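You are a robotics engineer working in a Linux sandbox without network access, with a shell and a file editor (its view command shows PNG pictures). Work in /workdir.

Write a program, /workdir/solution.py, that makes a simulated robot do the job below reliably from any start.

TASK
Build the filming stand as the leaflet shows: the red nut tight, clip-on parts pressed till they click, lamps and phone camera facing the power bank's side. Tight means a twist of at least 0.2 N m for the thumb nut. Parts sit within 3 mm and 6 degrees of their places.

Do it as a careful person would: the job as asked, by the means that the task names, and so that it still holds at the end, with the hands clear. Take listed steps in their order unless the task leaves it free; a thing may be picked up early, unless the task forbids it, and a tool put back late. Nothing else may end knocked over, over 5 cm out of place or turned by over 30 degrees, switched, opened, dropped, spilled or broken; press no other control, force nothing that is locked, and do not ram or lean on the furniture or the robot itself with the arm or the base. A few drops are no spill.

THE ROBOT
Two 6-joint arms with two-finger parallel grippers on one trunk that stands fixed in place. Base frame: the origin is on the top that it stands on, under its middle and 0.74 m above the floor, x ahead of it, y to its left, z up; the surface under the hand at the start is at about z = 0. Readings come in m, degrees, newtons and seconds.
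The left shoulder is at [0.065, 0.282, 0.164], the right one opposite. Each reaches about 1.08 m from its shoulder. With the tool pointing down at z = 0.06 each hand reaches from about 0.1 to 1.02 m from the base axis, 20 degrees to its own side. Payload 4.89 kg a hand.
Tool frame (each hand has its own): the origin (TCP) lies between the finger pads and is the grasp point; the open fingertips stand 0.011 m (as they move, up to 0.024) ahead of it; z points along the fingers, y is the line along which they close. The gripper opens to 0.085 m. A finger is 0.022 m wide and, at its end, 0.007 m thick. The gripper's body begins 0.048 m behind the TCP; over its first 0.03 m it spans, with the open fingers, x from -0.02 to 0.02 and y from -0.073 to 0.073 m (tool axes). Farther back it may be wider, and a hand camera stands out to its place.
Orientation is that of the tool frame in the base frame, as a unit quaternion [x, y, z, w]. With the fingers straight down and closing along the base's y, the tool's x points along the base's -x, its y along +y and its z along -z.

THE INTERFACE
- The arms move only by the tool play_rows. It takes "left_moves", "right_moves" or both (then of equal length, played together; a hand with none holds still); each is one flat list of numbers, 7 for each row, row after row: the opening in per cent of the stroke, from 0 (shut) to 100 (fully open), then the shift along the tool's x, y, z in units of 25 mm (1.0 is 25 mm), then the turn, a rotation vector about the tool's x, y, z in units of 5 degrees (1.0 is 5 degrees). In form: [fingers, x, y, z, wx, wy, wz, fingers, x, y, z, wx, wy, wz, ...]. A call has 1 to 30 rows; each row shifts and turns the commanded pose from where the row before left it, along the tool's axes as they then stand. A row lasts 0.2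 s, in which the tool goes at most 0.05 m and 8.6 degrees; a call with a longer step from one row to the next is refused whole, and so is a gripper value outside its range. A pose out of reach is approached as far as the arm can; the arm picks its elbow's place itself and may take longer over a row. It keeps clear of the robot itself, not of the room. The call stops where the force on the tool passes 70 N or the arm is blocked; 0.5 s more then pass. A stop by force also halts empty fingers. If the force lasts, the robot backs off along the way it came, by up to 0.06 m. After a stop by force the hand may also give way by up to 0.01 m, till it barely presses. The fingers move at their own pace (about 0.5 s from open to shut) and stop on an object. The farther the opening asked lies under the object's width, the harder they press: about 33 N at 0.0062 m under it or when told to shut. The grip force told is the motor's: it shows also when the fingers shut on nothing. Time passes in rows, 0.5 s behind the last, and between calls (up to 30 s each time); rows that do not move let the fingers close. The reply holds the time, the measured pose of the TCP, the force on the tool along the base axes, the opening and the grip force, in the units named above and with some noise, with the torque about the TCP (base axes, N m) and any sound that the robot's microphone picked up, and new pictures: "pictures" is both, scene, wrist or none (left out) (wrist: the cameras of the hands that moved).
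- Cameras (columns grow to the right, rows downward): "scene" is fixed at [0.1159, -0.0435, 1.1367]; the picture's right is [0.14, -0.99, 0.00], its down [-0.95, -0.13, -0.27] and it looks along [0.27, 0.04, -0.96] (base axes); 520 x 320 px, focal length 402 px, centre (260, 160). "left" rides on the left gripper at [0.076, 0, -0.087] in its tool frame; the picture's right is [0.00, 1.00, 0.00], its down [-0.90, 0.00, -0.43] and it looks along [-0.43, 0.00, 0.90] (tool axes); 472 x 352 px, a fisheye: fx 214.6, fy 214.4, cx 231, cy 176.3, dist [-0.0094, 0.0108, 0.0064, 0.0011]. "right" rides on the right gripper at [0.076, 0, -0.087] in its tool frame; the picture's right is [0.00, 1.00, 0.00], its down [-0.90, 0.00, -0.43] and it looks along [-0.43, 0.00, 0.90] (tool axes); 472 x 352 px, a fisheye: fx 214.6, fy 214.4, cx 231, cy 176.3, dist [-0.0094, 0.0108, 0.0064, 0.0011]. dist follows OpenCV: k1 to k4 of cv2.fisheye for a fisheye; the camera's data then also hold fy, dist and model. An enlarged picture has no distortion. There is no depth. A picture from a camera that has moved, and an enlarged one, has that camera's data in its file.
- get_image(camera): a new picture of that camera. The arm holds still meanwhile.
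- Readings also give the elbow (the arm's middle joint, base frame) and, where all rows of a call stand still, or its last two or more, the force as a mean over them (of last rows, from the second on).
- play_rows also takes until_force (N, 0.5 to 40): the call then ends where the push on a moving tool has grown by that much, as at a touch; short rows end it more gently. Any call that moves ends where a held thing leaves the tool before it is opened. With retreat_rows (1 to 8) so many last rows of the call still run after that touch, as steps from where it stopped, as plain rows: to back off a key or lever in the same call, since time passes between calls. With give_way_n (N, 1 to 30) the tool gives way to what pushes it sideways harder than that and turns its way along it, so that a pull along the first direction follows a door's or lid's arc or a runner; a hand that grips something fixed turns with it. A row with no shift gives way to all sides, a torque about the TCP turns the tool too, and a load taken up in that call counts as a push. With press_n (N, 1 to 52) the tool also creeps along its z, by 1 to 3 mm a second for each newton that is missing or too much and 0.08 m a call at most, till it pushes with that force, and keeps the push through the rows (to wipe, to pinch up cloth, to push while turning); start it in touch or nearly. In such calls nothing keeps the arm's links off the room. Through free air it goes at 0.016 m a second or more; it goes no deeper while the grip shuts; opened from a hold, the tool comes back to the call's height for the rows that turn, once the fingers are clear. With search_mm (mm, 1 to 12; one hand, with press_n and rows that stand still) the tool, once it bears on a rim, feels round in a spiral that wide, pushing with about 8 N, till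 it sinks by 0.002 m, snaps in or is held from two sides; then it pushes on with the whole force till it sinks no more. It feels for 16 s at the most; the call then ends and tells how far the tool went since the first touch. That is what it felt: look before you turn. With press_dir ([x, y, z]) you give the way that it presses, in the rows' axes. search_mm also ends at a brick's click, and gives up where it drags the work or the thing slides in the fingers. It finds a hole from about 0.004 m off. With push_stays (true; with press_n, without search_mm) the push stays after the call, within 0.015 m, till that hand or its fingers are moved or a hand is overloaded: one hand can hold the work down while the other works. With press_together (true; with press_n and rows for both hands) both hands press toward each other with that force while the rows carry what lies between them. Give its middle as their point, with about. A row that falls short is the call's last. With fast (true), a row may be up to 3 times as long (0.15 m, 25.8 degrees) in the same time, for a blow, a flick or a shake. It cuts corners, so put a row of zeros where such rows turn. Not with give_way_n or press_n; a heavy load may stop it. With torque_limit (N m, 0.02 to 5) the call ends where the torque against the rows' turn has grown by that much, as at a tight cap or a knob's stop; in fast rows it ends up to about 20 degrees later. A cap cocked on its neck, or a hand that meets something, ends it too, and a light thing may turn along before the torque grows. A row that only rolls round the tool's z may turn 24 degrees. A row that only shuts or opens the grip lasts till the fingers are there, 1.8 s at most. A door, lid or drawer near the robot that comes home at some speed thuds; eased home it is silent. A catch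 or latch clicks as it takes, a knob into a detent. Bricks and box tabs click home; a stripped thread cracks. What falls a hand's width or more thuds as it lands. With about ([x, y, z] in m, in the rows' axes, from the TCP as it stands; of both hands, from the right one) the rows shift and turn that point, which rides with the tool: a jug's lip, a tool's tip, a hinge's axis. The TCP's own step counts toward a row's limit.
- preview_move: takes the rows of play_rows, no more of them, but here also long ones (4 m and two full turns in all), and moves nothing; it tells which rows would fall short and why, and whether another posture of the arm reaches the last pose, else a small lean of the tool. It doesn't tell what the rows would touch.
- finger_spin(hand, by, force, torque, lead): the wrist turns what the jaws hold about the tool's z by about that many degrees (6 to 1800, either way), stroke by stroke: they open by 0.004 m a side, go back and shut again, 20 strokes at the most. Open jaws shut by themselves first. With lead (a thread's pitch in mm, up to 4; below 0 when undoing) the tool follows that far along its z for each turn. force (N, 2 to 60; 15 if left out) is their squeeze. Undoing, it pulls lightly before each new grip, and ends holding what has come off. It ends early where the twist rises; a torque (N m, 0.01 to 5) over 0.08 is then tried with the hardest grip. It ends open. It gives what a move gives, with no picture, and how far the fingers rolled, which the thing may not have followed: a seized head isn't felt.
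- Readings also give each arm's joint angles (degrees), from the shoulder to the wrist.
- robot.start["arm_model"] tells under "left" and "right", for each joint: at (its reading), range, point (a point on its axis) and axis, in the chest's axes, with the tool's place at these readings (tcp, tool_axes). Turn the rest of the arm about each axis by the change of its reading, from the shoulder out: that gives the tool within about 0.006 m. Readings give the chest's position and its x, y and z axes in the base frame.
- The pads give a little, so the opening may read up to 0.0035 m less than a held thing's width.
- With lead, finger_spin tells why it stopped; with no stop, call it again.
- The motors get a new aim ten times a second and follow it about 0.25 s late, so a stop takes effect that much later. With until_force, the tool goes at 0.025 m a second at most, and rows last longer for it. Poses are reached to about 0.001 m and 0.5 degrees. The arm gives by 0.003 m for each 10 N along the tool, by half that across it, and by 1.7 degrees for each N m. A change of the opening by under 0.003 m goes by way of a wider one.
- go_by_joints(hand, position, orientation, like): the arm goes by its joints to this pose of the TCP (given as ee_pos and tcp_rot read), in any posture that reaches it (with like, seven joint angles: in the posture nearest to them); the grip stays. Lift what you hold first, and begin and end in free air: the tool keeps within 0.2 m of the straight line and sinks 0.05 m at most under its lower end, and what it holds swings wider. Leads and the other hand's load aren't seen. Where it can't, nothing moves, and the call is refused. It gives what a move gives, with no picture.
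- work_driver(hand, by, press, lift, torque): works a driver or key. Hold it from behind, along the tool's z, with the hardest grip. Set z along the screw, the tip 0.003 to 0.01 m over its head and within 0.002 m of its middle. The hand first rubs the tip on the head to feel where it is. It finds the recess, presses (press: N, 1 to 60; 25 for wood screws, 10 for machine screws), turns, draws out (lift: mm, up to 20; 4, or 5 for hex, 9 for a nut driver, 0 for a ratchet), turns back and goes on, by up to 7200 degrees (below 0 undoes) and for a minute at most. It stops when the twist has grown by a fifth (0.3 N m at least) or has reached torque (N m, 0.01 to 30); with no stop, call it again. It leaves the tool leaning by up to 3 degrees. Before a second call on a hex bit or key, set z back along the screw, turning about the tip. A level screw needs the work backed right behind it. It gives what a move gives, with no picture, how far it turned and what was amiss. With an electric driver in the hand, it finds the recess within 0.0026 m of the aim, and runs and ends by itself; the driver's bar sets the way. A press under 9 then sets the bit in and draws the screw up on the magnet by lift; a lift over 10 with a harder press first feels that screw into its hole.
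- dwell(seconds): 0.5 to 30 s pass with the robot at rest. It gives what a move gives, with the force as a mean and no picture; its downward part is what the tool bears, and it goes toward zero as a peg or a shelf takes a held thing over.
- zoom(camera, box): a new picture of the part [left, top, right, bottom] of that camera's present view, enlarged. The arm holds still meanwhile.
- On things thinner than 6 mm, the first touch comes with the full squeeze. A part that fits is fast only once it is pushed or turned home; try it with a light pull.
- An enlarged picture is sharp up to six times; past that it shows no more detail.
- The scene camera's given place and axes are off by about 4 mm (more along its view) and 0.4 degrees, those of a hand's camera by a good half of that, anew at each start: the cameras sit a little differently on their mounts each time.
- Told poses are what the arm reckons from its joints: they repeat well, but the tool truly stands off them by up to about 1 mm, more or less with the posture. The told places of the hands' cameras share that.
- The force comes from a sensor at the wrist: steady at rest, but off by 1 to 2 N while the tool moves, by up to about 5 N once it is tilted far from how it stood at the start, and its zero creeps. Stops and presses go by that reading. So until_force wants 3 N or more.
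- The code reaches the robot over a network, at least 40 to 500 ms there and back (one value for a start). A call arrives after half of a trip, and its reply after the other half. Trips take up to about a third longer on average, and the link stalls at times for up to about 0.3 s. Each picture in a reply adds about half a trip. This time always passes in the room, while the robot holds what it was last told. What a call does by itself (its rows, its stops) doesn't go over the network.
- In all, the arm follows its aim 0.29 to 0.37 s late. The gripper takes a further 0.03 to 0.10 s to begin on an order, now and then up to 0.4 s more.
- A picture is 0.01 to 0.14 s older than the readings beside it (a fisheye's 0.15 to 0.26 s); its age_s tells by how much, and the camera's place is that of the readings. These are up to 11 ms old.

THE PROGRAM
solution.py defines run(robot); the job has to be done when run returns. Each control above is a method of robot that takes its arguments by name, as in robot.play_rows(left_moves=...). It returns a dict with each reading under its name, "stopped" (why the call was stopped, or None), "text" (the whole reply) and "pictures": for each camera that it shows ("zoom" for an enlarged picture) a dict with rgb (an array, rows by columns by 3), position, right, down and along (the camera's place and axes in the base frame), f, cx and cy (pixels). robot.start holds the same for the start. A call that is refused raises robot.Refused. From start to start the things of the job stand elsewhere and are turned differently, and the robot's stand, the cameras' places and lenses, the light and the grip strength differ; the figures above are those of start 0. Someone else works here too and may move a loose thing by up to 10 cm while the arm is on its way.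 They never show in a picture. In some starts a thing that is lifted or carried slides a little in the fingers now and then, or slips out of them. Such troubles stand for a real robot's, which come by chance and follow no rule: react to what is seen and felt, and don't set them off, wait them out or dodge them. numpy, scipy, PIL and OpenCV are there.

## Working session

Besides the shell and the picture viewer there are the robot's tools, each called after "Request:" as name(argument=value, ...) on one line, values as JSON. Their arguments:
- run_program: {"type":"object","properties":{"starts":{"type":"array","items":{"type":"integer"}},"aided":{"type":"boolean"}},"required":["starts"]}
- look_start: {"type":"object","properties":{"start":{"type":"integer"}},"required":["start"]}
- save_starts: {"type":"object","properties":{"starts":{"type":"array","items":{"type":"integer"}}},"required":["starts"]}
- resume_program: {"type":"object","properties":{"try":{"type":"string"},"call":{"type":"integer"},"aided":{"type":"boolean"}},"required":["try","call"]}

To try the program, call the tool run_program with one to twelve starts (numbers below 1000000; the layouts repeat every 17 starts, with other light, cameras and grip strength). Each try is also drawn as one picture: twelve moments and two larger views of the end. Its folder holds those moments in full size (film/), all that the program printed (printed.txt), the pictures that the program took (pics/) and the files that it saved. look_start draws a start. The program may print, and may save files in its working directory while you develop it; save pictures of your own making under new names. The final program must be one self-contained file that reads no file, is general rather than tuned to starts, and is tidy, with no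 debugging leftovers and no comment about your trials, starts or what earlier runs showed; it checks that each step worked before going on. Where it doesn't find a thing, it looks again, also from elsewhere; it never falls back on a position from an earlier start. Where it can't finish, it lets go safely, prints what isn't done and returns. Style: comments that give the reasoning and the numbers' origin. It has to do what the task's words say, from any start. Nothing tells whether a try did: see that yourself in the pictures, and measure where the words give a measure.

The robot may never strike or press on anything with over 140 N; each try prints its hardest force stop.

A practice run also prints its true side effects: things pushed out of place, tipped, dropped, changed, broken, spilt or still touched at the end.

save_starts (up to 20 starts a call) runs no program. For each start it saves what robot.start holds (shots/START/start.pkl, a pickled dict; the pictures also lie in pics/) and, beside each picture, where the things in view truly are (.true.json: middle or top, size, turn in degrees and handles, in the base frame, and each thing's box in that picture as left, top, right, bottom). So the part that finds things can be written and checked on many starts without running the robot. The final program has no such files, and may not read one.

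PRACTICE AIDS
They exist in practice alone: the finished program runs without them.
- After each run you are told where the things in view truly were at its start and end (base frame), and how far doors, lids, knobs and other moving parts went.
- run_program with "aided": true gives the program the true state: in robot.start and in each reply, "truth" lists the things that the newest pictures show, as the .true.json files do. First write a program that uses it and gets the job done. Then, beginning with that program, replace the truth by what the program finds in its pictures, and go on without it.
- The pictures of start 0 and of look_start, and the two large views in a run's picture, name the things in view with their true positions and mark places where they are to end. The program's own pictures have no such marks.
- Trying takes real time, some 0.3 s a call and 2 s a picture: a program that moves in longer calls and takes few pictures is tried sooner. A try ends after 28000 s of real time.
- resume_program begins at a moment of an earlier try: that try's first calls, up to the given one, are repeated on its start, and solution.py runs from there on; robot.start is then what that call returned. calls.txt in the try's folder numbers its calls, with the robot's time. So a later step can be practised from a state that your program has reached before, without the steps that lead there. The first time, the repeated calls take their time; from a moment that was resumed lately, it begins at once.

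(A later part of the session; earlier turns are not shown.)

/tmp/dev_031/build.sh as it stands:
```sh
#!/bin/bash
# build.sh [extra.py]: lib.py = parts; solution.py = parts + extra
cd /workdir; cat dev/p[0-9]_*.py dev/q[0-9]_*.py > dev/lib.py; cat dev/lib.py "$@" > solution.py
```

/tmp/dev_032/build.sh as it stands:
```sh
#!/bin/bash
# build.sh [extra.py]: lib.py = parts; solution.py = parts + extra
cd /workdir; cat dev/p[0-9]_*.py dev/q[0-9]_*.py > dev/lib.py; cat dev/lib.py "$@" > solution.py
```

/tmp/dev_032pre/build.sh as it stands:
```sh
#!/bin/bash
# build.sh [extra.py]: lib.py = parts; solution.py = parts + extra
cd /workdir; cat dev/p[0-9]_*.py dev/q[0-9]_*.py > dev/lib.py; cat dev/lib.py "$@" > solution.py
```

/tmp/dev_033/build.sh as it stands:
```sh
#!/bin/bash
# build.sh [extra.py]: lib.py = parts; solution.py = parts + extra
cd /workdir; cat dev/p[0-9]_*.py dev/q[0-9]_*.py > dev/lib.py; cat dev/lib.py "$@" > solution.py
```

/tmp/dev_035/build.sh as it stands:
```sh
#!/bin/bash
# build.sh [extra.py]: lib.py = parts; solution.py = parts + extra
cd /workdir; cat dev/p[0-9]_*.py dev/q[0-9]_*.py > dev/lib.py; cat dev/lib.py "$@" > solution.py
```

```bash
cd /workdir && export OMP_NUM_THREADS=1 OPENBLAS_NUM_THREADS=1 && dev/build.sh; python3 /tmp/unused.py | head -20; awk 'length>120' solution.py | head; wc -l solution.py; ps aux | grep -c "python3 dev"; diff /tmp/sol_035.py solution.py | head -300
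```

```text
2701 lines; >130: 0 >140: 0 max 120
2700 solution.py
1
285a286,288
> WHITE = np.float32(60000)  # full scale in a 16-bit picture
> 
> 
301,302c304,306
<         # The gamma lifts the creases of the near-black parts out of the grain.
<         self.soft = cv2.GaussianBlur((self.rgb.astype(np.float32) / 255) ** 0.6, (0, 0), 0.8)
---
>         # The gamma lifts the creases of the near-black parts out of the grain. Twenty views
>         # are in use at a time, so all that is kept of them has small number types.
>         self.soft = (WHITE * cv2.GaussianBlur((self.rgb / np.float32(255)) ** 0.6, (0, 0), 0.8)).astype(np.uint16)
335c339
<                 self.known[key] = near, hits[0]
---
>                 self.known[key] = near, hits[0].astype(np.float32)
358c362
<         down, right = np.gradient(self.soft, axis=(0, 1))
---
>         down, right = np.gradient(self.soft / WHITE, axis=(0, 1))
384c388
<                  * ramp(np.abs(np.angle(chroma / np.exp(1j * hue * DEG))) / DEG, 2 * wide, wide)
---
>                  * ramp(np.abs(np.angle(chroma / complex(np.exp(1j * hue * DEG)))) / DEG, 2 * wide, wide)
388d391
<         tints.update({name: 1 - tints[other] for name, other in LACKS.items()})
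390c393
<         slope = np.hypot(*np.gradient(self.soft.mean(2)))
---
>         slope = np.hypot(*np.gradient((self.soft / WHITE).mean(2)))
395a399,401
>     def tint(self, name):
>         return 255 - self.tints[LACKS[name]] if name in LACKS else self.tints[name]
> 
459c465
<         profile = sum(sample(view.soft, (self.pixels + k * run * along)[:, None] + across)
---
>         profile = sum(sample(view.soft, (self.pixels + k * run * along)[:, None] + across) / WHITE
804c810
<         self.shoved = 0   # how often it had to be pushed into the open
---
>         self.shoved = []  # the places from which it was to be pushed into the open
1354c1360
< @functools.cache
---
> @functools.lru_cache(maxsize=2)
1379c1385
<         self.depth = view.backdrop(others)
---
>         self.depth = view.backdrop(others).astype(np.float16)
1382c1388
<         shown = np.array([view.tints[name] for name in names], np.float32) / 255
---
>         shown = np.array([view.tint(name) for name in names], np.float32) / 255
1385c1391,1392
<         self.faces = np.array([tint * new - (1 - tint) for tint, new in zip(shown, news)])
---
>         faces = np.array([tint * new - (1 - tint) for tint, new in zip(shown, news)])
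>         self.faces = np.rint(100 * faces).astype(np.int8)  # in per cent
1397c1404
<         depth = self.depth[row, column]
---
>         depth = self.depth[row, column].astype(np.float32)
1399c1406
<         faces = self.faces[self.layer[solids[k, :count]], row[:, 0], column[:, 0]] * seen[:, 0]
---
>         faces = self.faces[self.layer[solids[k, :count]], row[:, 0], column[:, 0]] / np.float32(100) * seen[:, 0]
1410,1411c1417,1418
<         near = clue.view.shows(at, clue.shape.reach)
<         if near.any():
---
>         shown = np.flatnonzero(clue.view.shows(at, clue.shape.reach))
>         for near in (shown[k:k + 2000] for k in range(0, len(shown), 2000)):
1517c1524
<                 shares.setdefault(tint, []).extend(sample(view.tints[tint], at) / 255)
---
>                 shares.setdefault(tint, []).extend(sample(view.tint(tint), at) / 255)
1720c1727
<         """A falling part may have knocked others near it aside; note where these pictures show them."""
---
>         """A slipping part may have knocked others aside or dragged the stand; note where the pictures show them."""
1722c1729
<             loose = not (thing.host or thing.missing or thing is cause or thing.name == "foot")
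---
>             loose = not (thing.host or thing.missing or thing is cause)
1724,1726c1731,1739
<                 fit = settle(thing, thing.T, views, self.room.around(thing), not is_level(thing.T))
<                 if fit.seen > 0.5 and fit.score * likeness(thing.shape, fit.T, views, self.room.around(thing)) < FOUND:
<                     self.spot(thing, views, square(thing.centre, 0.15), fallen=thing.name in STEPS)
---
>                 self.recheck(thing, views)
> 
>     def recheck(self, thing, views=None):
>         """Search round about for a thing that these pictures, or else new ones, don't show at its noted place."""
>         views = views or self.circle(thing.centre, 0.15)
>         whole, others = self.room.whole(thing), self.room.around(*self.room.family(thing))
>         fit = settle(whole, thing.T, views, others, not is_level(thing.T))
>         if fit.seen > 0.5 and fit.score * likeness(whole.shape, fit.T, views, others) < FOUND:
>             self.spot(thing, views, square(thing.centre, 0.15), fallen=thing.name in STEPS)
2032c2045
<     for angle, length in itertools.product(np.arange(0, 360, 15) * DEG, (0.05, 0.09)):
---
>     for angle, length in itertools.product(np.arange(0, 360, 15) * DEG, (0.05, 0.09, 0.13)):
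2039c2052,2054
<             found.append((min(cdist(end, shadow).min(), bases, 0.04) - 0.05 * length - blocked, way, length))
---
>             # Where it can't get clear as a whole, its middle should, by which it is gripped.
>             rooms = [min(cdist(part, shadow).min(), bases, 0.04) for part in (end, end.mean(0, keepdims=True))]
>             found.append((rooms[0] + rooms[1] / 2 - 0.02 * length - blocked, way, length))
2046c2061,2063
<             start = next(T for T in behind if shape_gap(gripper(0)[0], T, points, within=0.004) > 0.003)
---
>             start = next((T for T in behind if shape_gap(gripper(0)[0], T, points, within=0.004) > 0.003), None)
>             if start is None:
>                 continue
2220c2237
<         """Push a part along the table; each time that this is needed again, the next best way comes first."""
---
>         """Push a part into the open; for each push that has left it where it is, the next best way comes first."""
2222,2223c2239,2240
<         ways.rotate(-thing.shoved)
<         thing.shoved += 1
---
>         ways.rotate(-sum(np.linalg.norm(thing.centre - place) < 0.015 for place in thing.shoved))
>         thing.shoved.append(thing.centre)
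2231,2232c2248,2249
<                 # The fingertips feel for the table, or else they might pass over a 3 mm filter.
<                 arm.push(0.01, 3.5)
---
>                 if thing.centre[2] < 0.01:  # The fingertips feel for the table, or they might pass over a flat part.
>                     arm.push(0.01, 3.5)
2387a2405,2406
>         # Where two looks don't show the seat, the stand has more likely been moved than
>         # that a third one is right; only the last try with a grip goes on looking.
2389a2409,2410
>             if looks == 2 and arm.tries:
>                 break
2461a2483
>             self.scout.recheck(self.things["foot"])
2564,2565c2586,2594
<         thing = arm.load
<         left = self.insert(arm, home[2, 3])
---
>         thing, width = arm.load, arm.width
>         try:
>             left = self.insert(arm, home[2, 3])
>         except Trouble:
>             # If it has slid out onto its seat, the fingers may have caught the stand as well, and would drag that.
>             if arm.load and arm.width < width and arm.T[2, 3] < home[2, 3] + STEPS[thing.name].depth + 0.002:
>                 self.let_go(arm, width)
>                 thing.missing = True
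>             raise
```

```bash
cd /workdir && export OMP_NUM_THREADS=1 OPENBLAS_NUM_THREADS=1 && sed -n 1,60p dev/recover.py; sed -n 1,40p dev/flow.py; sed -n 2015,2080p solution.py; sed -n 2225,2275p solution.py
```

```text
"""recover.py first last [part]: offline recovery from a random fall"""
import sys; sys.path.insert(0,'/workdir/dev')
from flow import *
def case(seed,only=None):
    rng=np.random.default_rng(seed); names=list(STEPS); name=only or names[seed%12]
    def job(b,truth,notes):
        room=b.room; room.least_swing={}
        for n,T in truth.items(): room.shift(room.things[n],T)
        for n in names[:names.index(name)]:
            t=room.things[n]; t.T=b.seat(t); t.host=room.things[STEPS[n].host]
        th=room.things[name]; a,c=th.centre[:2],b.seat(th)[:2,3]
        for k in range(2000):
            R=Rotation.create_group('O')[int(rng.integers(24))]
            T=laid_level(th,pose((0,0,-1),(Rotation.from_rotvec((0,0,rng.uniform(0,6.28)))*R).as_rotvec()))
            p=apply(T,th.skin); size=np.ptp(p,axis=0)
            if size[2]>1.3*np.sort(th.shape.high-th.shape.low)[1] or th.kind in THIN and size[2]>0.012 or name=='bar' and size[2]>0.03: continue
            if th.shape.round.all() and abs(T[2,2])<0.9: T=T@flat(0,0,0,np.arctan2(T[2,1],T[2,0]))
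            at=a+rng.random()*(c-a)+rng.normal(0,float(os.environ.get('SIG',0.05)),2); T=moved(T,(*(at-apply(T,th.shape.centre)[:2]),0)); p=apply(T,th.skin)
            if min(shape_gap(s,W,p) for s,W in room.around(th)+POST)>0.001 and np.hypot(p[:,0]-.06,abs(p[:,1])-.42).min()>0.08 and p[:,0].min()>0 and p[:,0].max()<0.8 and p[:,0].mean()<0.72 and abs(p[:,1].mean())<0.58: break
        room.shift(th,T); near=min((shape_gap(t.shape,t.T,p),t.name) for t in room.things.values() if t is not th)
        notes.append(f'#{seed} [{name} up{np.round(T[2,:3]).astype(int).tolist()} at {np.round(th.centre[:2],2)} {near[1]} {near[0]/MM:.0f}]')
        b.mount(th)
    return play(seed%17,job=job)
if __name__=='__main__':
    for seed in range(int(sys.argv[1]),int(sys.argv[2])): case(seed,*sys.argv[3:])
"""Whole job offline: kinematics only, vision and contact stubbed. flow.py layouts... (>=100: random layouts)"""
import sys,time,pickle,traceback; sys.path.insert(0,'/workdir/dev')
import lib as L, fake, numpy as np
from lib import *
import os; PRESS=os.environ.get("PRESS")
LAY=pickle.load(open('/workdir/dev/layouts.pkl','rb'))
def layout(s):
    if s<100: return dict(LAY[s])
    rng=np.random.default_rng(s); base=dict(LAY[s%17]); out={n:base[n] for n in ('leaflet','bar','bar rest','block','phone','blue filter','orange filter')}
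    th={n:Thing(n) for n in NAMES}
    for n in ['foot']+[n for n in base if n not in out and n!='foot']:
        for k in range(5000):
            T=flat(rng.uniform(.15,.35),rng.uniform(-.1,.1),0,rng.uniform(-3.14,3.14)) if n=='foot' else flat(rng.uniform(.1,.56),rng.uniform(-.48,.48),0,rng.uniform(-3.14,3.14))
            pts=np.vstack([apply(W,th[m].skin) for m,W in out.items()]+[apply(W,sh.skin(.01)) for sh,W in POST[:1]])*(1,1,0)+(0,0,.002)
            p=apply(T,th[n].skin)
            if shape_gap(th[n].shape,T,pts,within=.05)>(0.02 if k<2000 else 0.005) and np.hypot(p[:,0]-.06,abs(p[:,1])-.42).min()>(0.24 if n=='column' else 0.095): break
        out[n]=T
    return out
def play(s,tweak=None,job=None):
    robot=fake.Fake(s%17,L); truth=layout(s); notes=[]
    if tweak: tweak(truth)
    class S(Scout):
        def spot(self,th,views,area,fallen=False): self.room.shift(th,truth[th.name]); return True
        def height_over_seat(self,*a,**k): return 0.0
        def review(self,*a): pass
        def facing(self,p): return p.T
        def find(self,th): th.missing=False
        def look(self,*a): return []
        def confirm(self,*a): return True
        def look_in_hand(self,arm): return True
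    class B(Builder):
        def grasp(self,arm,th,grip):
            notes.append(f'{th.name[:6]}:{arm.hand[0]}{grip.width/MM:.0f}'+(f'/{np.arccos(-grip.G[2,2])/DEG:.0f}' if grip.G[2,2]>-.999 else '')+'?'*(not grip.firm))
            robot.width[arm.hand]=grip.width; Builder.grasp(self,arm,th,grip)
        def let_go(self,arm,*a): L.Builder.let_go(arm,*a); robot.width[arm.hand]=0
        def insert(self,arm,floor): arm.follow([raised(arm.aim,floor-arm.T[2,3])]); return 0.0
        def screw_down(self,arm,home): return 1
        def secure(self,s):
            if PRESS: self.press(s[0],0) if s[0].host else 0; self.press(s[1],0) if STEPS[s[1].name].clips else 0
            return True
        found = []
        for grip, arm in itertools.product(group, room.arms.values()):
            starts = berths(room, arm, thing, source, grip.G, grip.width, LIFT, grip.firm)
            ends = onward(arm, grip.G, grip.width) if starts else []
            found += [(a + b + np.abs(qa - qb).max(), arm, grip, A, B)
                      for (a, A, qa), (b, B, qb) in itertools.product(starts, ends)]
        for _, arm, grip, A, B in sorted(found, key=lambda plan: plan[0]):
            if has_room(arm, grip, A) and has_room(arm, grip, B):
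                known[arm, grip, A.tobytes()] = False  # each way to grip it is given once
                yield arm, grip, A, B


def free_spots(room, thing, keep_clear, rest=np.eye(4)):
    """Poses on the open table for a thing that stands as in the rest pose, the
    roomiest first. keep_clear holds points that will be taken later."""
    points = np.vstack([keep_clear] + [t.points for t in room.things.values() if not t.missing and t is not thing])
    points = points[::3] * (1, 1, 0) + (0, 0, 0.002)
    found = []
    for x, y in itertools.product(np.arange(0.24, 0.57, 0.04), np.arange(-0.44, 0.45, 0.04)):
        for yaw in np.arange(0, 360 / (TURNS.get(thing.kind, 1) if rest[2, 2] > 0.9 else 1), 45):
            T = flat(x, y, 0, yaw * DEG) @ rest
            found.append((shape_gap(thing.shape, T, points, within=0.09) - 0.03 * np.hypot(x - 0.42, y), T))
    return [T for merit, T in sorted(found, key=lambda pair: -pair[0]) if merit > 0.01]


def shoves(room, thing):
    """Ways to push a part with the shut fingertips to where it has more room: (arm,
    the tool's pose behind it, the shift)."""
    others, points, found = room.standing(thing), thing.points, []
    shadow = np.vstack([apply(T, shape.skin(0.01)) for shape, T in others + POST[:1]])[:, :2]
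    for angle, length in itertools.product(np.arange(0, 360, 15) * DEG, (0.05, 0.09, 0.13)):
        way = np.array([np.cos(angle), np.sin(angle), 0])
        end = points[::5, :2] + length * way[:2]
        if (end > (0.12, -0.5)).all() and (end < (0.6, 0.5)).all():
            blocked = any(shape_gap(shape, T, points + way * s * length + (0, 0, 0.004), within=MM) < -MM
                          for shape, T in others for s in (0.2, 0.5, 1))
            bases = min(np.linalg.norm(end - arm.linkage.base[:2], axis=1).min() - 0.14 for arm in room.arms.values())
            # Where it can't get clear as a whole, its middle should, by which it is gripped.
            rooms = [min(cdist(part, shadow).min(), bases, 0.04) for part in (end, end.mean(0, keepdims=True))]
            found.append((rooms[0] + rooms[1] / 2 - 0.02 * length - blocked, way, length))
    for _, way, length in sorted(found, key=lambda shove: -shove[0])[:16]:
        for tilt, yaw, arm in itertools.product((0, 30, -30, 55, -55), range(0, 180, 30), room.arms.values()):
            heading = np.arctan2(way[1], way[0]) + yaw * DEG
            at = tool_down((*thing.centre[:2], 0), heading, tilt * DEG) @ pose((0, 0, -fingertip(0)))
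            at = raised(at, points[:, 2].min() + 0.7 * MM - apply(at, gripper(0)[1])[:, 2].min())
            behind = (moved(at, -way * d) for d in np.arange(0.01, 0.2, 0.004))
            start = next((T for T in behind if shape_gap(gripper(0)[0], T, points, within=0.004) > 0.003), None)
            if start is None:
                continue
            stages = [(backed(start, d), others + [(thing.shape, thing.T)]) for d in (0, 0.02, STAND_OFF)]
            stages += [(backed(moved(start, way * s * length), d), others) for s, d in ((0.5, 0), (1, 0), (1, 0.03))]
            if all(room.gap(arm, Posture(arm, T, 0), things) > 0.8 * MM for T, things in stages):
                yield arm, start, way * length
                break


def hands_gap(A, a, B, b):
    """The gap between two grippers at these poses and openings; their cameras count as balls."""
    (shape_a, points_a), (shape_b, points_b) = gripper(round(a / MM)), gripper(round(b / MM))
    cameras = np.linalg.norm(apply(A, (0.08, 0, -0.1)) - apply(B, (0.08, 0, -0.1))) - 0.07
    return min(cameras, shape_gap(shape_a, A, apply(B, points_b), within=0.01),
               shape_gap(shape_b, B, apply(A, points_a), within=0.01))


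def meetings(room, arm, thing, G, width, H, width_there):
    """Poses in mid-air at which this hand can hold a thing at G and the other one
                self.scout.give_up(thing)
                raise Trouble(f"the {thing.name} is no longer where it was")
            if apart(A, thing.T)[1] > 30 * DEG or access(self.room, arm, thing, thing.T, grip.G, grip.width, LIFT) < 0:
                raise Trouble(f"the {thing.name} stands otherwise than was planned for")
            self.grasp(arm, thing, grip)
            if self.perch(thing) is None:  # A part that is fast on the stand would lift that out of the foot.
                arm.go([raised(arm.aim, LIFT)], step=0.005)
            return arm
        self.shove(thing)
        raise Trouble(f"the {thing.name} had to be pushed to where a hand can get at it")

    def shove(self, thing):
        """Push a part into the open; for each push that has left it where it is, the next best way comes first."""
        ways = collections.deque(itertools.islice(shoves(self.room, thing), 8))
        ways.rotate(-sum(np.linalg.norm(thing.centre - place) < 0.015 for place in thing.shoved))
        thing.shoved.append(thing.centre)
        for arm, start, shift in ways:
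            arm.set_fingers(0)
            try:
                self.room.travel(arm, backed(start, STAND_OFF), then=[start, moved(start, shift)])
            except NoWay:
                continue
            if not arm.follow([start], until_force=5) or apart(arm.T, start)[0] < 0.002:
                if thing.centre[2] < 0.01:  # The fingertips feel for the table, or they might pass over a flat part.
                    arm.push(0.01, 3.5)
                arm.follow([moved(arm.aim, shift)], step=0.005, until_force=10)
            thing.T, thing.missing = moved(thing.T, arm.T[:3, 3] - start[:3, 3]), True
            arm.go([backed(arm.T, 0.04)], step=0.01)
            return
        raise Hopeless(f"no hand can get at the {thing.name}")

    def grasp(self, arm, thing, grip):
        """Go from the stand-off to the part and grip it."""
        at = thing.T @ grip.G
        # A filter that lies flat shows the pads less edge than the tool may stand off, so
        # their tips are set to bear on the table.
        goal = raised(at, -0.0015 * (np.ptp(thing.points[:, 2]) < 0.005))
        arm.home_in(backed(goal, 0.04), (0, 0, 0), 0.6 * MM)
        if arm.follow([arm.aim @ inv(arm.T) @ goal], until_force=5) and apart(arm.T, goal)[0] > 1.5 * MM:
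            arm.go([backed(arm.T, STAND_OFF)])
            raise self.miss(thing, grip, f"the fingers met something on the way to the {thing.name}")
        # They press their hardest at 6.2 mm under the width. Shutting on after a miss
        # would drive their tips into the table.
        arm.set_fingers(grip.width - 0.0065 if grip.width > 0.01 else 0)
        arm.come_to_rest()
        width = arm.opening
        if abs(width - grip.width) > min(0.002, grip.width / 2):
            self.let_go(arm, grip.width)
            raise self.miss(thing, grip, f"the fingers closed to {width / MM:.0f} mm at the {thing.name}")
        arm.set_fingers(0)
        # The pads have centred the part and squared it up.
```

```bash
cd /workdir && export OMP_NUM_THREADS=1 OPENBLAS_NUM_THREADS=1 && (timeout 200 python3 dev/flow.py 0 1 2 > /tmp/flow_a.txt 2>&1 & timeout 200 python3 dev/recover.py 0 3 > /tmp/rec_a.txt 2>&1; wait); tail -15 /tmp/flow_a.txt | cut -c1-200; tail -25 /tmp/rec_a.txt | cut -c1-200
```

```text
0 8s calls 336 power :l44 column:l36 bar:l56 nut:r27 cradle:r20 microp:r16 left l:l54 right :r54 windsh:l32 blue f:l3 orange:l3 phone:l8
1 9s calls 330 power :r44 column:l36 bar:r56 nut:r27 cradle:r20 microp:r16 left l:r54 right :r54 windsh:r32/15 blue f:l3 orange:l3 phone:l8
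2 9s calls 338 power :r44/15 column:l36 bar:r56 nut:r27 cradle:r20 microp:l16/15 left l:r54 right :r54 windsh:l32 blue f:l3 orange:l3 phone:l8
0 0s calls 27 #0 [power bank up[0, 0, 1] at [0.29 0.45] bar 50] power :l44
1 0s calls 26 #1 [column up[0, 1, 0] at [0.49 0.2 ] bar 16] column:r36/30
2 1s calls 25 #2 [bar up[0, 0, 1] at [ 0.39 -0.21] bar rest 16] bar:r56
```

```bash
cd /workdir && export OMP_NUM_THREADS=1 OPENBLAS_NUM_THREADS=1 && (SIG=0.03 timeout 100 python3 dev/recover.py 3 60 > /tmp/rec_a.txt 2>&1 & SIG=0.03 timeout 100 python3 dev/recover.py 60 130 > /tmp/rec_b.txt 2>&1; wait); cat /tmp/rec_a.txt /tmp/rec_b.txt | wc -l; cat /tmp/rec_a.txt /tmp/rec_b.txt | grep -i -E "error|Traceback|hopeless|pushed|fail|!" | cut -c1-220 | head -20; sed -n 40,70p dev/flow.py | cut -c1-200
```

```text
31
            return True
        def sink(self,*a): notes.append("p")
        def put_down(self,arm,*a):
            notes.append('DOWN'); push=arm.push; arm.push=lambda d,f: push(0.008,f); r=Builder.put_down(self,arm,*a); del arm.push; return r
    L.print=lambda *a: notes.append('!!'+' '.join(map(str,a)))
    b=B(robot); b.scout=S(b.room); b.scout.eyes.calibrate=lambda *a: True; t0=time.time()
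    try: job(b,truth,notes) if job else (b.build(),[b.stand_clear(a) for a in b.room.arms.values()])
    except Trouble as e: notes.append(f'*** {e}')
    except Exception: notes.append(traceback.format_exc())
    print(s,f'{time.time()-t0:.0f}s calls {robot.calls}',' '.join(notes),flush=True)
    return b
if __name__=='__main__':
    for s in map(int,sys.argv[1:]): play(s)
```

```bash
cd /workdir && cat /tmp/rec_a.txt /tmp/rec_b.txt | cut -c1-170; ps aux | grep "dev/" | grep -v grep | wc -l; cp solution.py /tmp/sol_036.py; rm -rf /tmp/dev_036; cp -r dev /tmp/dev_036; free -m | head -2
```

```text
3 1s calls 23 #3 [nut up[0, 0, 1] at [ 0.25 -0.26] left lamp 43] nut:r27
4 11s calls 50 #4 [cradle up[0, -1, 0] at [0.18 0.32] bar 50] cradle:r72/90? DOWN cradle:l20
5 8s calls 47 #5 [microphone up[1, 0, 0] at [ 0.4  -0.11] foot 8] microp:l16/120? DOWN microp:r16
6 6s calls 51 #6 [left lamp up[-1, 0, 0] at [0.28 0.04] foot 24] left l:r34/45? DOWN left l:r54
7 1s calls 28 #7 [right lamp up[0, 0, 1] at [ 0.3  -0.24] bar 50] right :l54
8 1s calls 27 #8 [windshield up[1, 0, 0] at [ 0.27 -0.14] bar 50] windsh:r32/60
9 2s calls 54 #9 [blue filter up[0, 1, 0] at [0.44 0.06] block 10] blue f:l46/60? blue f:r3
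10 4s calls 46 #10 [orange filter up[0, -1, 0] at [0.34 0.14] block 41] orange:l46/90? orange:r3
11 7s calls 51 #11 [phone up[0, 1, 0] at [0.35 0.18] block 32] phone:l66/90? phone:r8/45
12 0s calls 26 #12 [power bank up[0, 0, 1] at [0.21 0.27] column 37] power :r44
13 0s calls 26 #13 [column up[-1, 0, 0] at [0.35 0.37] bar 50] column:l36/30
14 13s calls 0 #14 [bar up[-1, 0, 0] at [-0.01 -0.  ] bar rest 50] *** no hand can get at the bar
15 5s calls 48 #15 [nut up[0, 0, -1] at [ 0.27 -0.03] foot 14] nut:l27/30 DOWN nut:l27
16 5s calls 52 #16 [cradle up[0, 1, 0] at [0.23 0.3 ] block 46] cradle:l72/60? DOWN cradle:r20
0 4s calls 48 #17 [microphone up[1, 0, 0] at [ 0.27 -0.11] bar 50] microp:r16/75? DOWN microp:r16
1 0s calls 25 #18 [left lamp up[-1, 0, 0] at [ 0.37 -0.22] bar 50] left l:r26/30
2 0s calls 26 #19 [right lamp up[0, 0, 1] at [ 0.3  -0.32] bar 50] right :r54
3 0s calls 26 #20 [windshield up[1, 0, 0] at [ 0.47 -0.33] bar 50] windsh:r32/45
4 3s calls 46 #21 [blue filter up[0, 1, 0] at [0.45 0.17] block 8] blue f:l46/90? blue f:r3
5 2s calls 49 #22 [orange filter up[0, 1, 0] at [0.33 0.19] block 7] orange:l46/105? orange:r3
6 4s calls 53 #23 [phone up[0, -1, 0] at [0.4  0.05] foot 24] phone:r66/90? phone:l8/45
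7 18s calls 46 #24 [power bank up[0, -1, 0] at [0.25 0.08] foot 23] power :r22/90? DOWN power :l44/15
8 0s calls 26 #25 [column up[-1, 0, 0] at [0.44 0.2 ] block 18] column:l36/60
9 14s calls 43 #60 [power bank up[0, 1, 0] at [0.58 0.19] bar 50] power :l22/90? DOWN power :r44/15
10 0s calls 26 #61 [column up[1, 0, 0] at [0.37 0.06] foot 25] column:l36/30
11 14s calls 52 #62 [bar up[0, 0, 1] at [ 0.43 -0.16] left lamp 2] bar:l40/30? DOWN bar:r56
12 16s calls 50 #63 [nut up[1, 0, 0] at [ 0.12 -0.01] foot 19] nut:l11/90? DOWN nut:r27
13 16s calls 49 #64 [cradle up[0, 1, 0] at [ 0.36 -0.01] block 33] cradle:l72/45? DOWN cradle:r20
14 4s calls 48 #65 [microphone up[1, 0, 0] at [ 0.36 -0.06] right lamp 40] microp:r16/45? DOWN microp:r16
15 21s calls 45 #66 [left lamp up[0, 0, -1] at [ 0.4  -0.24] bar 50] left l:r54/165? DOWN left l:l26
16 0s calls 26 #67 [right lamp up[0, 0, 1] at [ 0.28 -0.15] bar 50] right :r26/15
3
               total        used        free      shared  buff/cache   available
Mem:            3984         353        2503          13        1369        3630
```

Request:
run_program(starts=[146,141,150,151,152,153,154,155])

```text
start 146: the program ran to its end; ended at 2047 s after 1013 calls; force stops 0; side effects: none; picture: runs/036_start146/film.png
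truly, at the start (base frame, m): cast foot middle [0.223, -0.002, 0.02], turned -39.0 degrees; power bank middle [0.275, 0.489, 0.011], turned 52.0 degrees; cross bar middle [0.479, 0.016, 0.022], turned -87.0 degrees; purple phone middle [0.438, 0.366, 0.043], turned -94.0 degrees; blue filter middle [0.381, 0.413, 0.044], turned -94.0 degrees; orange filter middle [0.375, 0.331, 0.044], turned -94.0 degrees; square column middle [0.384, 0.056, 0.064], turned -47.0 degrees; thumb nut middle [0.466, -0.221, 0.006], turned 13.0 degrees; phone cradle middle [0.172, 0.307, 0.016], turned 2.0 degrees; video lamp middle [0.172, -0.199, 0.033], turned 106.0 degrees; video lamp middle [0.303, -0.229, 0.033], turned 52.0 degrees; foam windshield middle [0.458, -0.307, 0.02], turned 101.0 degrees; leaflet middle [0.678, -0.014, 0.133], turned -78.0 degrees; slotted block middle [0.405, 0.333, 0.014], turned -94.0 degrees; bar rest middle [0.479, 0.016, 0.006], turned -87.0 degrees
truly, at the end (base frame, m): cast foot middle [0.223, -0.002, 0.02], turned -39.0 degrees; power bank middle [0.199, -0.03, 0.027], turned -39.0 degrees; cross bar middle [0.233, 0.01, 0.136], turned -39.0 degrees; purple phone middle [0.226, -0.005, 0.182], turned -39.0 degrees; blue filter middle [0.13, 0.076, 0.184], turned 141.0 degrees; orange filter middle [0.32, -0.077, 0.184], turned 140.0 degrees; square column middle [0.242, 0.021, 0.08], turned -39.0 degrees; thumb nut middle [0.242, 0.021, 0.14], turned 54.0 degrees; phone cradle middle [0.223, -0.003, 0.15], turned -39.0 degrees; video lamp middle [0.327, -0.067, 0.167], turned -39.0 degrees; video lamp middle [0.138, 0.086, 0.167], turned -39.0 degrees; microphone middle [0.289, -0.016, 0.172], turned 32.0 degrees; foam windshield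 middle [0.289, -0.016, 0.205], turned -179.0 degrees
Trying again: the power bank slipped out of the fingers.
Trying again: the fingers closed to 48 mm at the left lamp.
Trying again: the windshield slipped out of the fingers.
Trying again: the phone isn't seen in its place.
The stand is built.

start 141: the program ran to its end; ended at 1497 s after 851 calls; force stops 0; side effects: none; picture: runs/036_start141/film.png
truly, at the start (base frame, m): cast foot middle [0.349, 0.03, 0.02], turned -99.0 degrees; power bank middle [0.301, 0.171, 0.011], turned -178.0 degrees; cross bar middle [0.503, -0.117, 0.022], turned -100.0 degrees; purple phone middle [0.453, 0.332, 0.043], turned -89.0 degrees; blue filter middle [0.393, 0.374, 0.044], turned -89.0 degrees; orange filter middle [0.394, 0.292, 0.044], turned -89.0 degrees; square column middle [0.545, 0.317, 0.064], turned -172.0 degrees; thumb nut middle [0.329, -0.111, 0.006], turned 137.0 degrees; phone cradle middle [0.322, 0.26, 0.016], turned 102.0 degrees; video lamp middle [0.316, -0.301, 0.033], turned -157.0 degrees; video lamp middle [0.218, -0.415, 0.033], turned -66.0 degrees; microphone middle [0.41, -0.258, 0.038], turned -112.0 degrees; foam windshield middle [0.367, -0.197, 0.02], turned 121.0 degrees; bar rest middle [0.503, -0.117, 0.006], turned -100.0 degrees; leaflet middle [0.684, 0.019, 0.133], turned -93.0 degrees; slotted block middle [0.424, 0.296, 0.014], turned -89.0 degrees
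truly, at the end (base frame, m): cast foot middle [0.349, 0.03, 0.02], turned -99.0 degrees; power bank middle [0.313, 0.035, 0.027], turned 82.0 degrees; cross bar middle [0.365, 0.028, 0.136], turned -100.0 degrees; purple phone middle [0.348, 0.031, 0.182], turned -100.0 degrees; blue filter middle [0.372, 0.151, 0.184], turned -100.0 degrees; orange filter middle [0.331, -0.089, 0.184], turned -100.0 degrees; square column middle [0.378, 0.026, 0.08], turned 171.0 degrees; thumb nut middle [0.378, 0.026, 0.14], turned 112.0 degrees; phone cradle middle [0.348, 0.031, 0.15], turned 80.0 degrees; video lamp middle [0.343, -0.092, 0.167], turned -100.0 degrees; video lamp middle [0.384, 0.149, 0.167], turned -100.0 degrees; microphone middle [0.369, -0.033, 0.172], turned -74.0 degrees; foam windshield middle [0.369, -0.033, 0.205], turned 130.0 degrees
The stand is built.

start 150: the program ran to its end; ended at 1556 s after 810 calls; force stops 0; side effects: none; picture: runs/036_start150/film.png
truly, at the start (base frame, m): cast foot middle [0.346, 0.119, 0.02], turned -81.0 degrees; power bank middle [0.495, 0.441, 0.011], turned -164.0 degrees; cross bar middle [0.517, 0.126, 0.022], turned -88.0 degrees; purple phone middle [0.378, 0.448, 0.043], turned -92.0 degrees; blue filter middle [0.319, 0.493, 0.044], turned -92.0 degrees; orange filter middle [0.317, 0.411, 0.044], turned -92.0 degrees; square column middle [0.291, -0.024, 0.064], turned -24.0 degrees; thumb nut middle [0.226, 0.052, 0.006], turned -36.0 degrees; phone cradle middle [0.175, 0.187, 0.016], turned 33.0 degrees; video lamp middle [0.211, -0.078, 0.033], turned -48.0 degrees; video lamp middle [0.299, -0.136, 0.033], turned -4.0 degrees; microphone middle [0.223, -0.201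, 0.038], turned 171.0 degrees; foam windshield middle [0.186, -0.315, 0.02], turned 20.0 degrees; leaflet middle [0.691, 0.04, 0.133], turned -97.0 degrees; bar rest middle [0.506, 0.04, 0.006], turned -88.0 degrees; slotted block middle [0.347, 0.414, 0.014], turned -92.0 degrees
truly, at the end (base frame, m): cast foot middle [0.346, 0.119, 0.02], turned -81.0 degrees; power bank middle [0.31, 0.113, 0.027], turned 100.0 degrees; cross bar middle [0.362, 0.122, 0.136], turned -81.0 degrees; purple phone middle [0.345, 0.118, 0.182], turned -81.0 degrees; blue filter middle [0.33, 0.24, 0.184], turned -81.0 degrees; orange filter middle [0.368, 0.0, 0.184], turned 99.0 degrees; square column middle [0.376, 0.124, 0.08], turned 9.0 degrees; thumb nut middle [0.376, 0.124, 0.14], turned -15.0 degrees; phone cradle middle [0.345, 0.119, 0.15], turned 99.0 degrees; video lamp middle [0.379, 0.001, 0.167], turned -81.0 degrees; video lamp middle [0.342, 0.242, 0.167], turned -81.0 degrees; foam windshield middle [0.386, 0.065, 0.205], turned 28.0 degrees
Trying again: the power bank slipped out of the fingers.
Trying again: the orange filter slipped out of the fingers.
The stand is built.

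start 151: the program ran to its end; ended at 1394 s after 810 calls; force stops 0; side effects: none; picture: runs/036_start151/film.png
truly, at the start (base frame, m): cast foot middle [0.231, 0.085, 0.02], turned 83.0 degrees; power bank middle [0.324, 0.336, 0.011], turned 94.0 degrees; cross bar middle [0.564, -0.091, 0.019], turned -89.0 degrees; purple phone middle [0.463, 0.362, 0.043], turned -88.0 degrees; blue filter middle [0.401, 0.403, 0.044], turned -88.0 degrees; orange filter middle [0.404, 0.321, 0.044], turned -88.0 degrees; square column middle [0.216, 0.367, 0.064], turned -48.0 degrees; thumb nut middle [0.348, -0.114, 0.006], turned 161.0 degrees; phone cradle middle [0.308, 0.477, 0.016], turned -129.0 degrees; video lamp middle [0.45, -0.212, 0.033], turned -97.0 degrees; video lamp middle [0.217, -0.122, 0.033], turned -170.0 degrees; microphone middle [0.328, -0.205, 0.038], turned 96.0 degrees; foam windshield middle [0.51, -0.384, 0.02], turned -106.0 degrees; leaflet middle [0.719, -0.021, 0.133], turned -88.0 degrees; slotted block middle [0.434, 0.326, 0.014], turned -88.0 degrees; bar rest middle [0.561, 0.054, 0.006], turned -89.0 degrees
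truly, at the end (base frame, m): cast foot middle [0.23, 0.085, 0.02], turned 83.0 degrees; power bank middle [0.266, 0.08, 0.027], turned 83.0 degrees; cross bar middle [0.215, 0.086, 0.136], turned 83.0 degrees; purple phone middle [0.231, 0.08, 0.182], turned 83.0 degrees; blue filter middle [0.213, -0.036, 0.184], turned -97.0 degrees; orange filter middle [0.242, 0.205, 0.184], turned -98.0 degrees; square column middle [0.201, 0.088, 0.08], turned -7.0 degrees; thumb nut middle [0.201, 0.088, 0.14], turned 147.0 degrees; phone cradle middle [0.232, 0.084, 0.15], turned -97.0 degrees; video lamp middle [0.201, -0.035, 0.167], turned 83.0 degrees; video lamp middle [0.231, 0.207, 0.167], turned 82.0 degrees; microphone middle [0.207, 0.148, 0.172], turned 132.0 degrees; foam windshield middle [0.207, 0.148, 0.205], turned -52.0 degrees
Trying again: the bar slipped out of the fingers.
The stand is built.

start 152: the program ran to its end; ended at 1658 s after 869 calls; force stops 0; side effects: none; picture: runs/036_start152/film.png
truly, at the start (base frame, m): cast foot middle [0.28, 0.038, 0.02], turned 93.0 degrees; power bank middle [0.139, 0.077, 0.011], turned 98.0 degrees; cross bar middle [0.485, -0.163, 0.02], turned -78.0 degrees; purple phone middle [0.399, 0.314, 0.043], turned -81.0 degrees; blue filter middle [0.332, 0.347, 0.044], turned -81.0 degrees; orange filter middle [0.346, 0.266, 0.044], turned -81.0 degrees; square column middle [0.187, 0.389, 0.064], turned 25.0 degrees; thumb nut middle [0.408, -0.395, 0.006], turned 161.0 degrees; phone cradle middle [0.196, 0.267, 0.016], turned -36.0 degrees; video lamp middle [0.204, -0.227, 0.033], turned -126.0 degrees; video lamp middle [0.242, -0.112, 0.033], turned -86.0 degrees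; microphone middle [0.291, -0.214, 0.038], turned 4.0 degrees; leaflet middle [0.662, -0.021, 0.133], turned -91.0 degrees; slotted block middle [0.375, 0.275, 0.014], turned -81.0 degrees; bar rest middle [0.496, -0.035, 0.006], turned -95.0 degrees
truly, at the end (base frame, m): cast foot middle [0.28, 0.038, 0.02], turned 93.0 degrees; power bank middle [0.316, 0.039, 0.027], turned 93.0 degrees; cross bar middle [0.264, 0.037, 0.136], turned 92.0 degrees; purple phone middle [0.281, 0.038, 0.182], turned 92.0 degrees; blue filter middle [0.281, -0.085, 0.184], turned -88.0 degrees; orange filter middle [0.273, 0.159, 0.184], turned -88.0 degrees; square column middle [0.25, 0.036, 0.08], turned 3.0 degrees; thumb nut middle [0.25, 0.036, 0.14], turned -174.0 degrees; phone cradle middle [0.281, 0.037, 0.15], turned -88.0 degrees; video lamp middle [0.269, -0.085, 0.167], turned 92.0 degrees; video lamp middle [0.262, 0.159, 0.167], turned 92.0 degrees; microphone middle [0.247, 0.096, 0.172], turned 48.0 degrees; foam windshield middle [0.247, 0.096, 0.205], turned 79.0 degrees
Trying again: the orange filter slipped out of the fingers.
The stand is built.

start 153: the program ran to its end; ended at 1431 s after 815 calls; force stops 0; side effects: none; picture: runs/036_start153/film.png
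truly, at the start (base frame, m): cast foot middle [0.326, 0.092, 0.02], turned -178.0 degrees; power bank middle [0.317, 0.432, 0.011], turned -46.0 degrees; cross bar middle [0.481, -0.046, 0.022], turned -95.0 degrees; purple phone middle [0.472, 0.379, 0.043], turned -93.0 degrees; blue filter middle [0.414, 0.425, 0.044], turned -93.0 degrees; orange filter middle [0.41, 0.343, 0.044], turned -93.0 degrees; square column middle [0.295, 0.258, 0.064], turned 81.0 degrees; thumb nut middle [0.235, -0.036, 0.006], turned 50.0 degrees; phone cradle middle [0.12, 0.237, 0.016], turned 71.0 degrees; video lamp middle [0.218, -0.382, 0.033], turned 37.0 degrees; video lamp middle [0.367, -0.06, 0.033], turned 48.0 degrees; microphone middle [0.355, -0.203, 0.038], turned 62.0 degrees; foam windshield middle [0.186, -0.279, 0.02], turned -81.0 degrees; leaflet middle [0.686, 0.161, 0.133], turned -92.0 degrees; slotted block middle [0.441, 0.345, 0.014], turned -93.0 degrees; bar rest middle [0.481, -0.046, 0.006], turned -95.0 degrees
truly, at the end (base frame, m): cast foot middle [0.326, 0.092, 0.02], turned -178.0 degrees; power bank middle [0.325, 0.128, 0.027], turned -178.0 degrees; cross bar middle [0.327, 0.076, 0.136], turned -178.0 degrees; purple phone middle [0.327, 0.093, 0.182], turned -178.0 degrees; blue filter middle [0.448, 0.093, 0.184], turned -178.0 degrees; orange filter middle [0.204, 0.086, 0.184], turned -178.0 degrees; square column middle [0.327, 0.062, 0.08], turned 92.0 degrees; thumb nut middle [0.327, 0.062, 0.14], turned 63.0 degrees; phone cradle middle [0.327, 0.093, 0.15], turned 2.0 degrees; video lamp middle [0.449, 0.082, 0.167], turned -178.0 degrees; video lamp middle [0.205, 0.073, 0.167], turned -178.0 degrees; microphone middle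 [0.268, 0.059, 0.172], turned 96.0 degrees; foam windshield middle [0.268, 0.059, 0.205], turned -42.0 degrees
Trying again: the power bank is no longer where it was.
Trying again: the blue filter slipped out of the fingers.
The stand is built.

start 154: the program ran to its end; ended at 1369 s after 739 calls; force stops 0; side effects: none; picture: runs/036_start154/film.png
truly, at the start (base frame, m): cast foot middle [0.221, -0.011, 0.02], turned -112.0 degrees; power bank middle [0.21, 0.339, 0.011], turned 176.0 degrees; cross bar middle [0.461, -0.032, 0.022], turned -92.0 degrees; purple phone middle [0.427, 0.343, 0.043], turned -86.0 degrees; blue filter middle [0.364, 0.382, 0.044], turned -86.0 degrees; orange filter middle [0.369, 0.3, 0.044], turned -86.0 degrees; square column middle [0.496, 0.276, 0.064], turned -154.0 degrees; thumb nut middle [0.545, -0.257, 0.006], turned 92.0 degrees; phone cradle middle [0.375, 0.111, 0.016], turned -132.0 degrees; video lamp middle [0.452, -0.428, 0.033], turned 26.0 degrees; video lamp middle [0.338, -0.382, 0.033], turned 169.0 degrees; microphone middle [0.277, -0.281, 0.038], turned 18.0 degrees; leaflet middle [0.669, 0.025, 0.133], turned -90.0 degrees; slotted block middle [0.399, 0.306, 0.014], turned -86.0 degrees; bar rest middle [0.461, -0.032, 0.006], turned -92.0 degrees
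truly, at the end (base frame, m): cast foot middle [0.221, -0.011, 0.02], turned -113.0 degrees; power bank middle [0.187, 0.002, 0.027], turned 67.0 degrees; cross bar middle [0.236, -0.017, 0.136], turned -112.0 degrees; purple phone middle [0.219, -0.014, 0.182], turned -112.0 degrees; blue filter middle [0.269, 0.1, 0.184], turned -111.0 degrees; orange filter middle [0.178, -0.125, 0.184], turned -112.0 degrees; square column middle [0.249, -0.023, 0.08], turned 158.0 degrees; thumb nut middle [0.248, -0.023, 0.14], turned 98.0 degrees; phone cradle middle [0.22, -0.011, 0.15], turned -112.0 degrees; video lamp middle [0.28, 0.096, 0.167], turned -112.0 degrees; video lamp middle [0.188, -0.13, 0.167], turned -112.0 degrees; microphone middle [0.227, -0.079, 0.172], turned 65.0 degrees; foam windshield middle [0.227, -0.079, 0.205], turned 138.0 degrees
The stand is built.

start 155: the program ran to its end; ended at 1529 s after 834 calls; force stops 0; side effects: none; picture: runs/036_start155/film.png
truly, at the start (base frame, m): cast foot middle [0.346, -0.03, 0.02], turned 94.0 degrees; power bank middle [0.113, -0.029, 0.011], turned -70.0 degrees; cross bar middle [0.407, -0.187, 0.019], turned 179.0 degrees; purple phone middle [0.44, 0.282, 0.043], turned -94.0 degrees; blue filter middle [0.384, 0.329, 0.044], turned -94.0 degrees; orange filter middle [0.378, 0.247, 0.044], turned -94.0 degrees; square column middle [0.537, 0.242, 0.064], turned 165.0 degrees; thumb nut middle [0.191, 0.042, 0.006], turned -41.0 degrees; phone cradle middle [0.174, 0.299, 0.016], turned -150.0 degrees; video lamp middle [0.426, -0.329, 0.033], turned 18.0 degrees; video lamp middle [0.32, -0.503, 0.033], turned 137.0 degrees; foam windshield middle [0.168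, -0.229, 0.02], turned 53.0 degrees; leaflet middle [0.695, -0.117, 0.133], turned -86.0 degrees; slotted block middle [0.408, 0.249, 0.014], turned -94.0 degrees; bar rest middle [0.484, -0.088, 0.006], turned -91.0 degrees
truly, at the end (base frame, m): cast foot middle [0.346, -0.03, 0.02], turned 94.0 degrees; power bank middle [0.382, -0.027, 0.027], turned -86.0 degrees; cross bar middle [0.33, -0.031, 0.136], turned 93.0 degrees; purple phone middle [0.347, -0.033, 0.182], turned 93.0 degrees; blue filter middle [0.351, -0.152, 0.184], turned -86.0 degrees; orange filter middle [0.336, 0.091, 0.184], turned -87.0 degrees; square column middle [0.316, -0.032, 0.08], turned 94.0 degrees; thumb nut middle [0.316, -0.032, 0.14], turned -75.0 degrees; phone cradle middle [0.347, -0.03, 0.15], turned -87.0 degrees; video lamp middle [0.338, -0.153, 0.167], turned 94.0 degrees; video lamp middle [0.324, 0.091, 0.167], turned 93.0 degrees; microphone middle [0.311, 0.028, 0.172], turned 42.0 degrees; foam windshield middle [0.312, 0.028, 0.205], turned 58.0 degrees
Trying again: the phone isn't seen in its place.
Trying again: the phone isn't seen in its place.
The stand is built.
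```

```bash
cd /workdir && cmp solution.py /tmp/sol_036.py && echo same; ls runs | grep 036; ls runs/036_start155 runs/036_start155/film | head -40; ps aux | grep python | grep -v grep | wc -l
```

```text
same
036_start141
036_start146
036_start150
036_start151
036_start152
036_start153
036_start154
036_start155
runs/036_start155:
calls.txt
film
film.png
pics
printed.txt
solution.py

runs/036_start155/film:
00_0s.png
01_61s.png
02_118s.png
03_169s.png
04_238s.png
05_337s.png
06_530s.png
07_733s.png
08_907s.png
09_1063s.png
10_1312s.png
11_1529s.png
1
```

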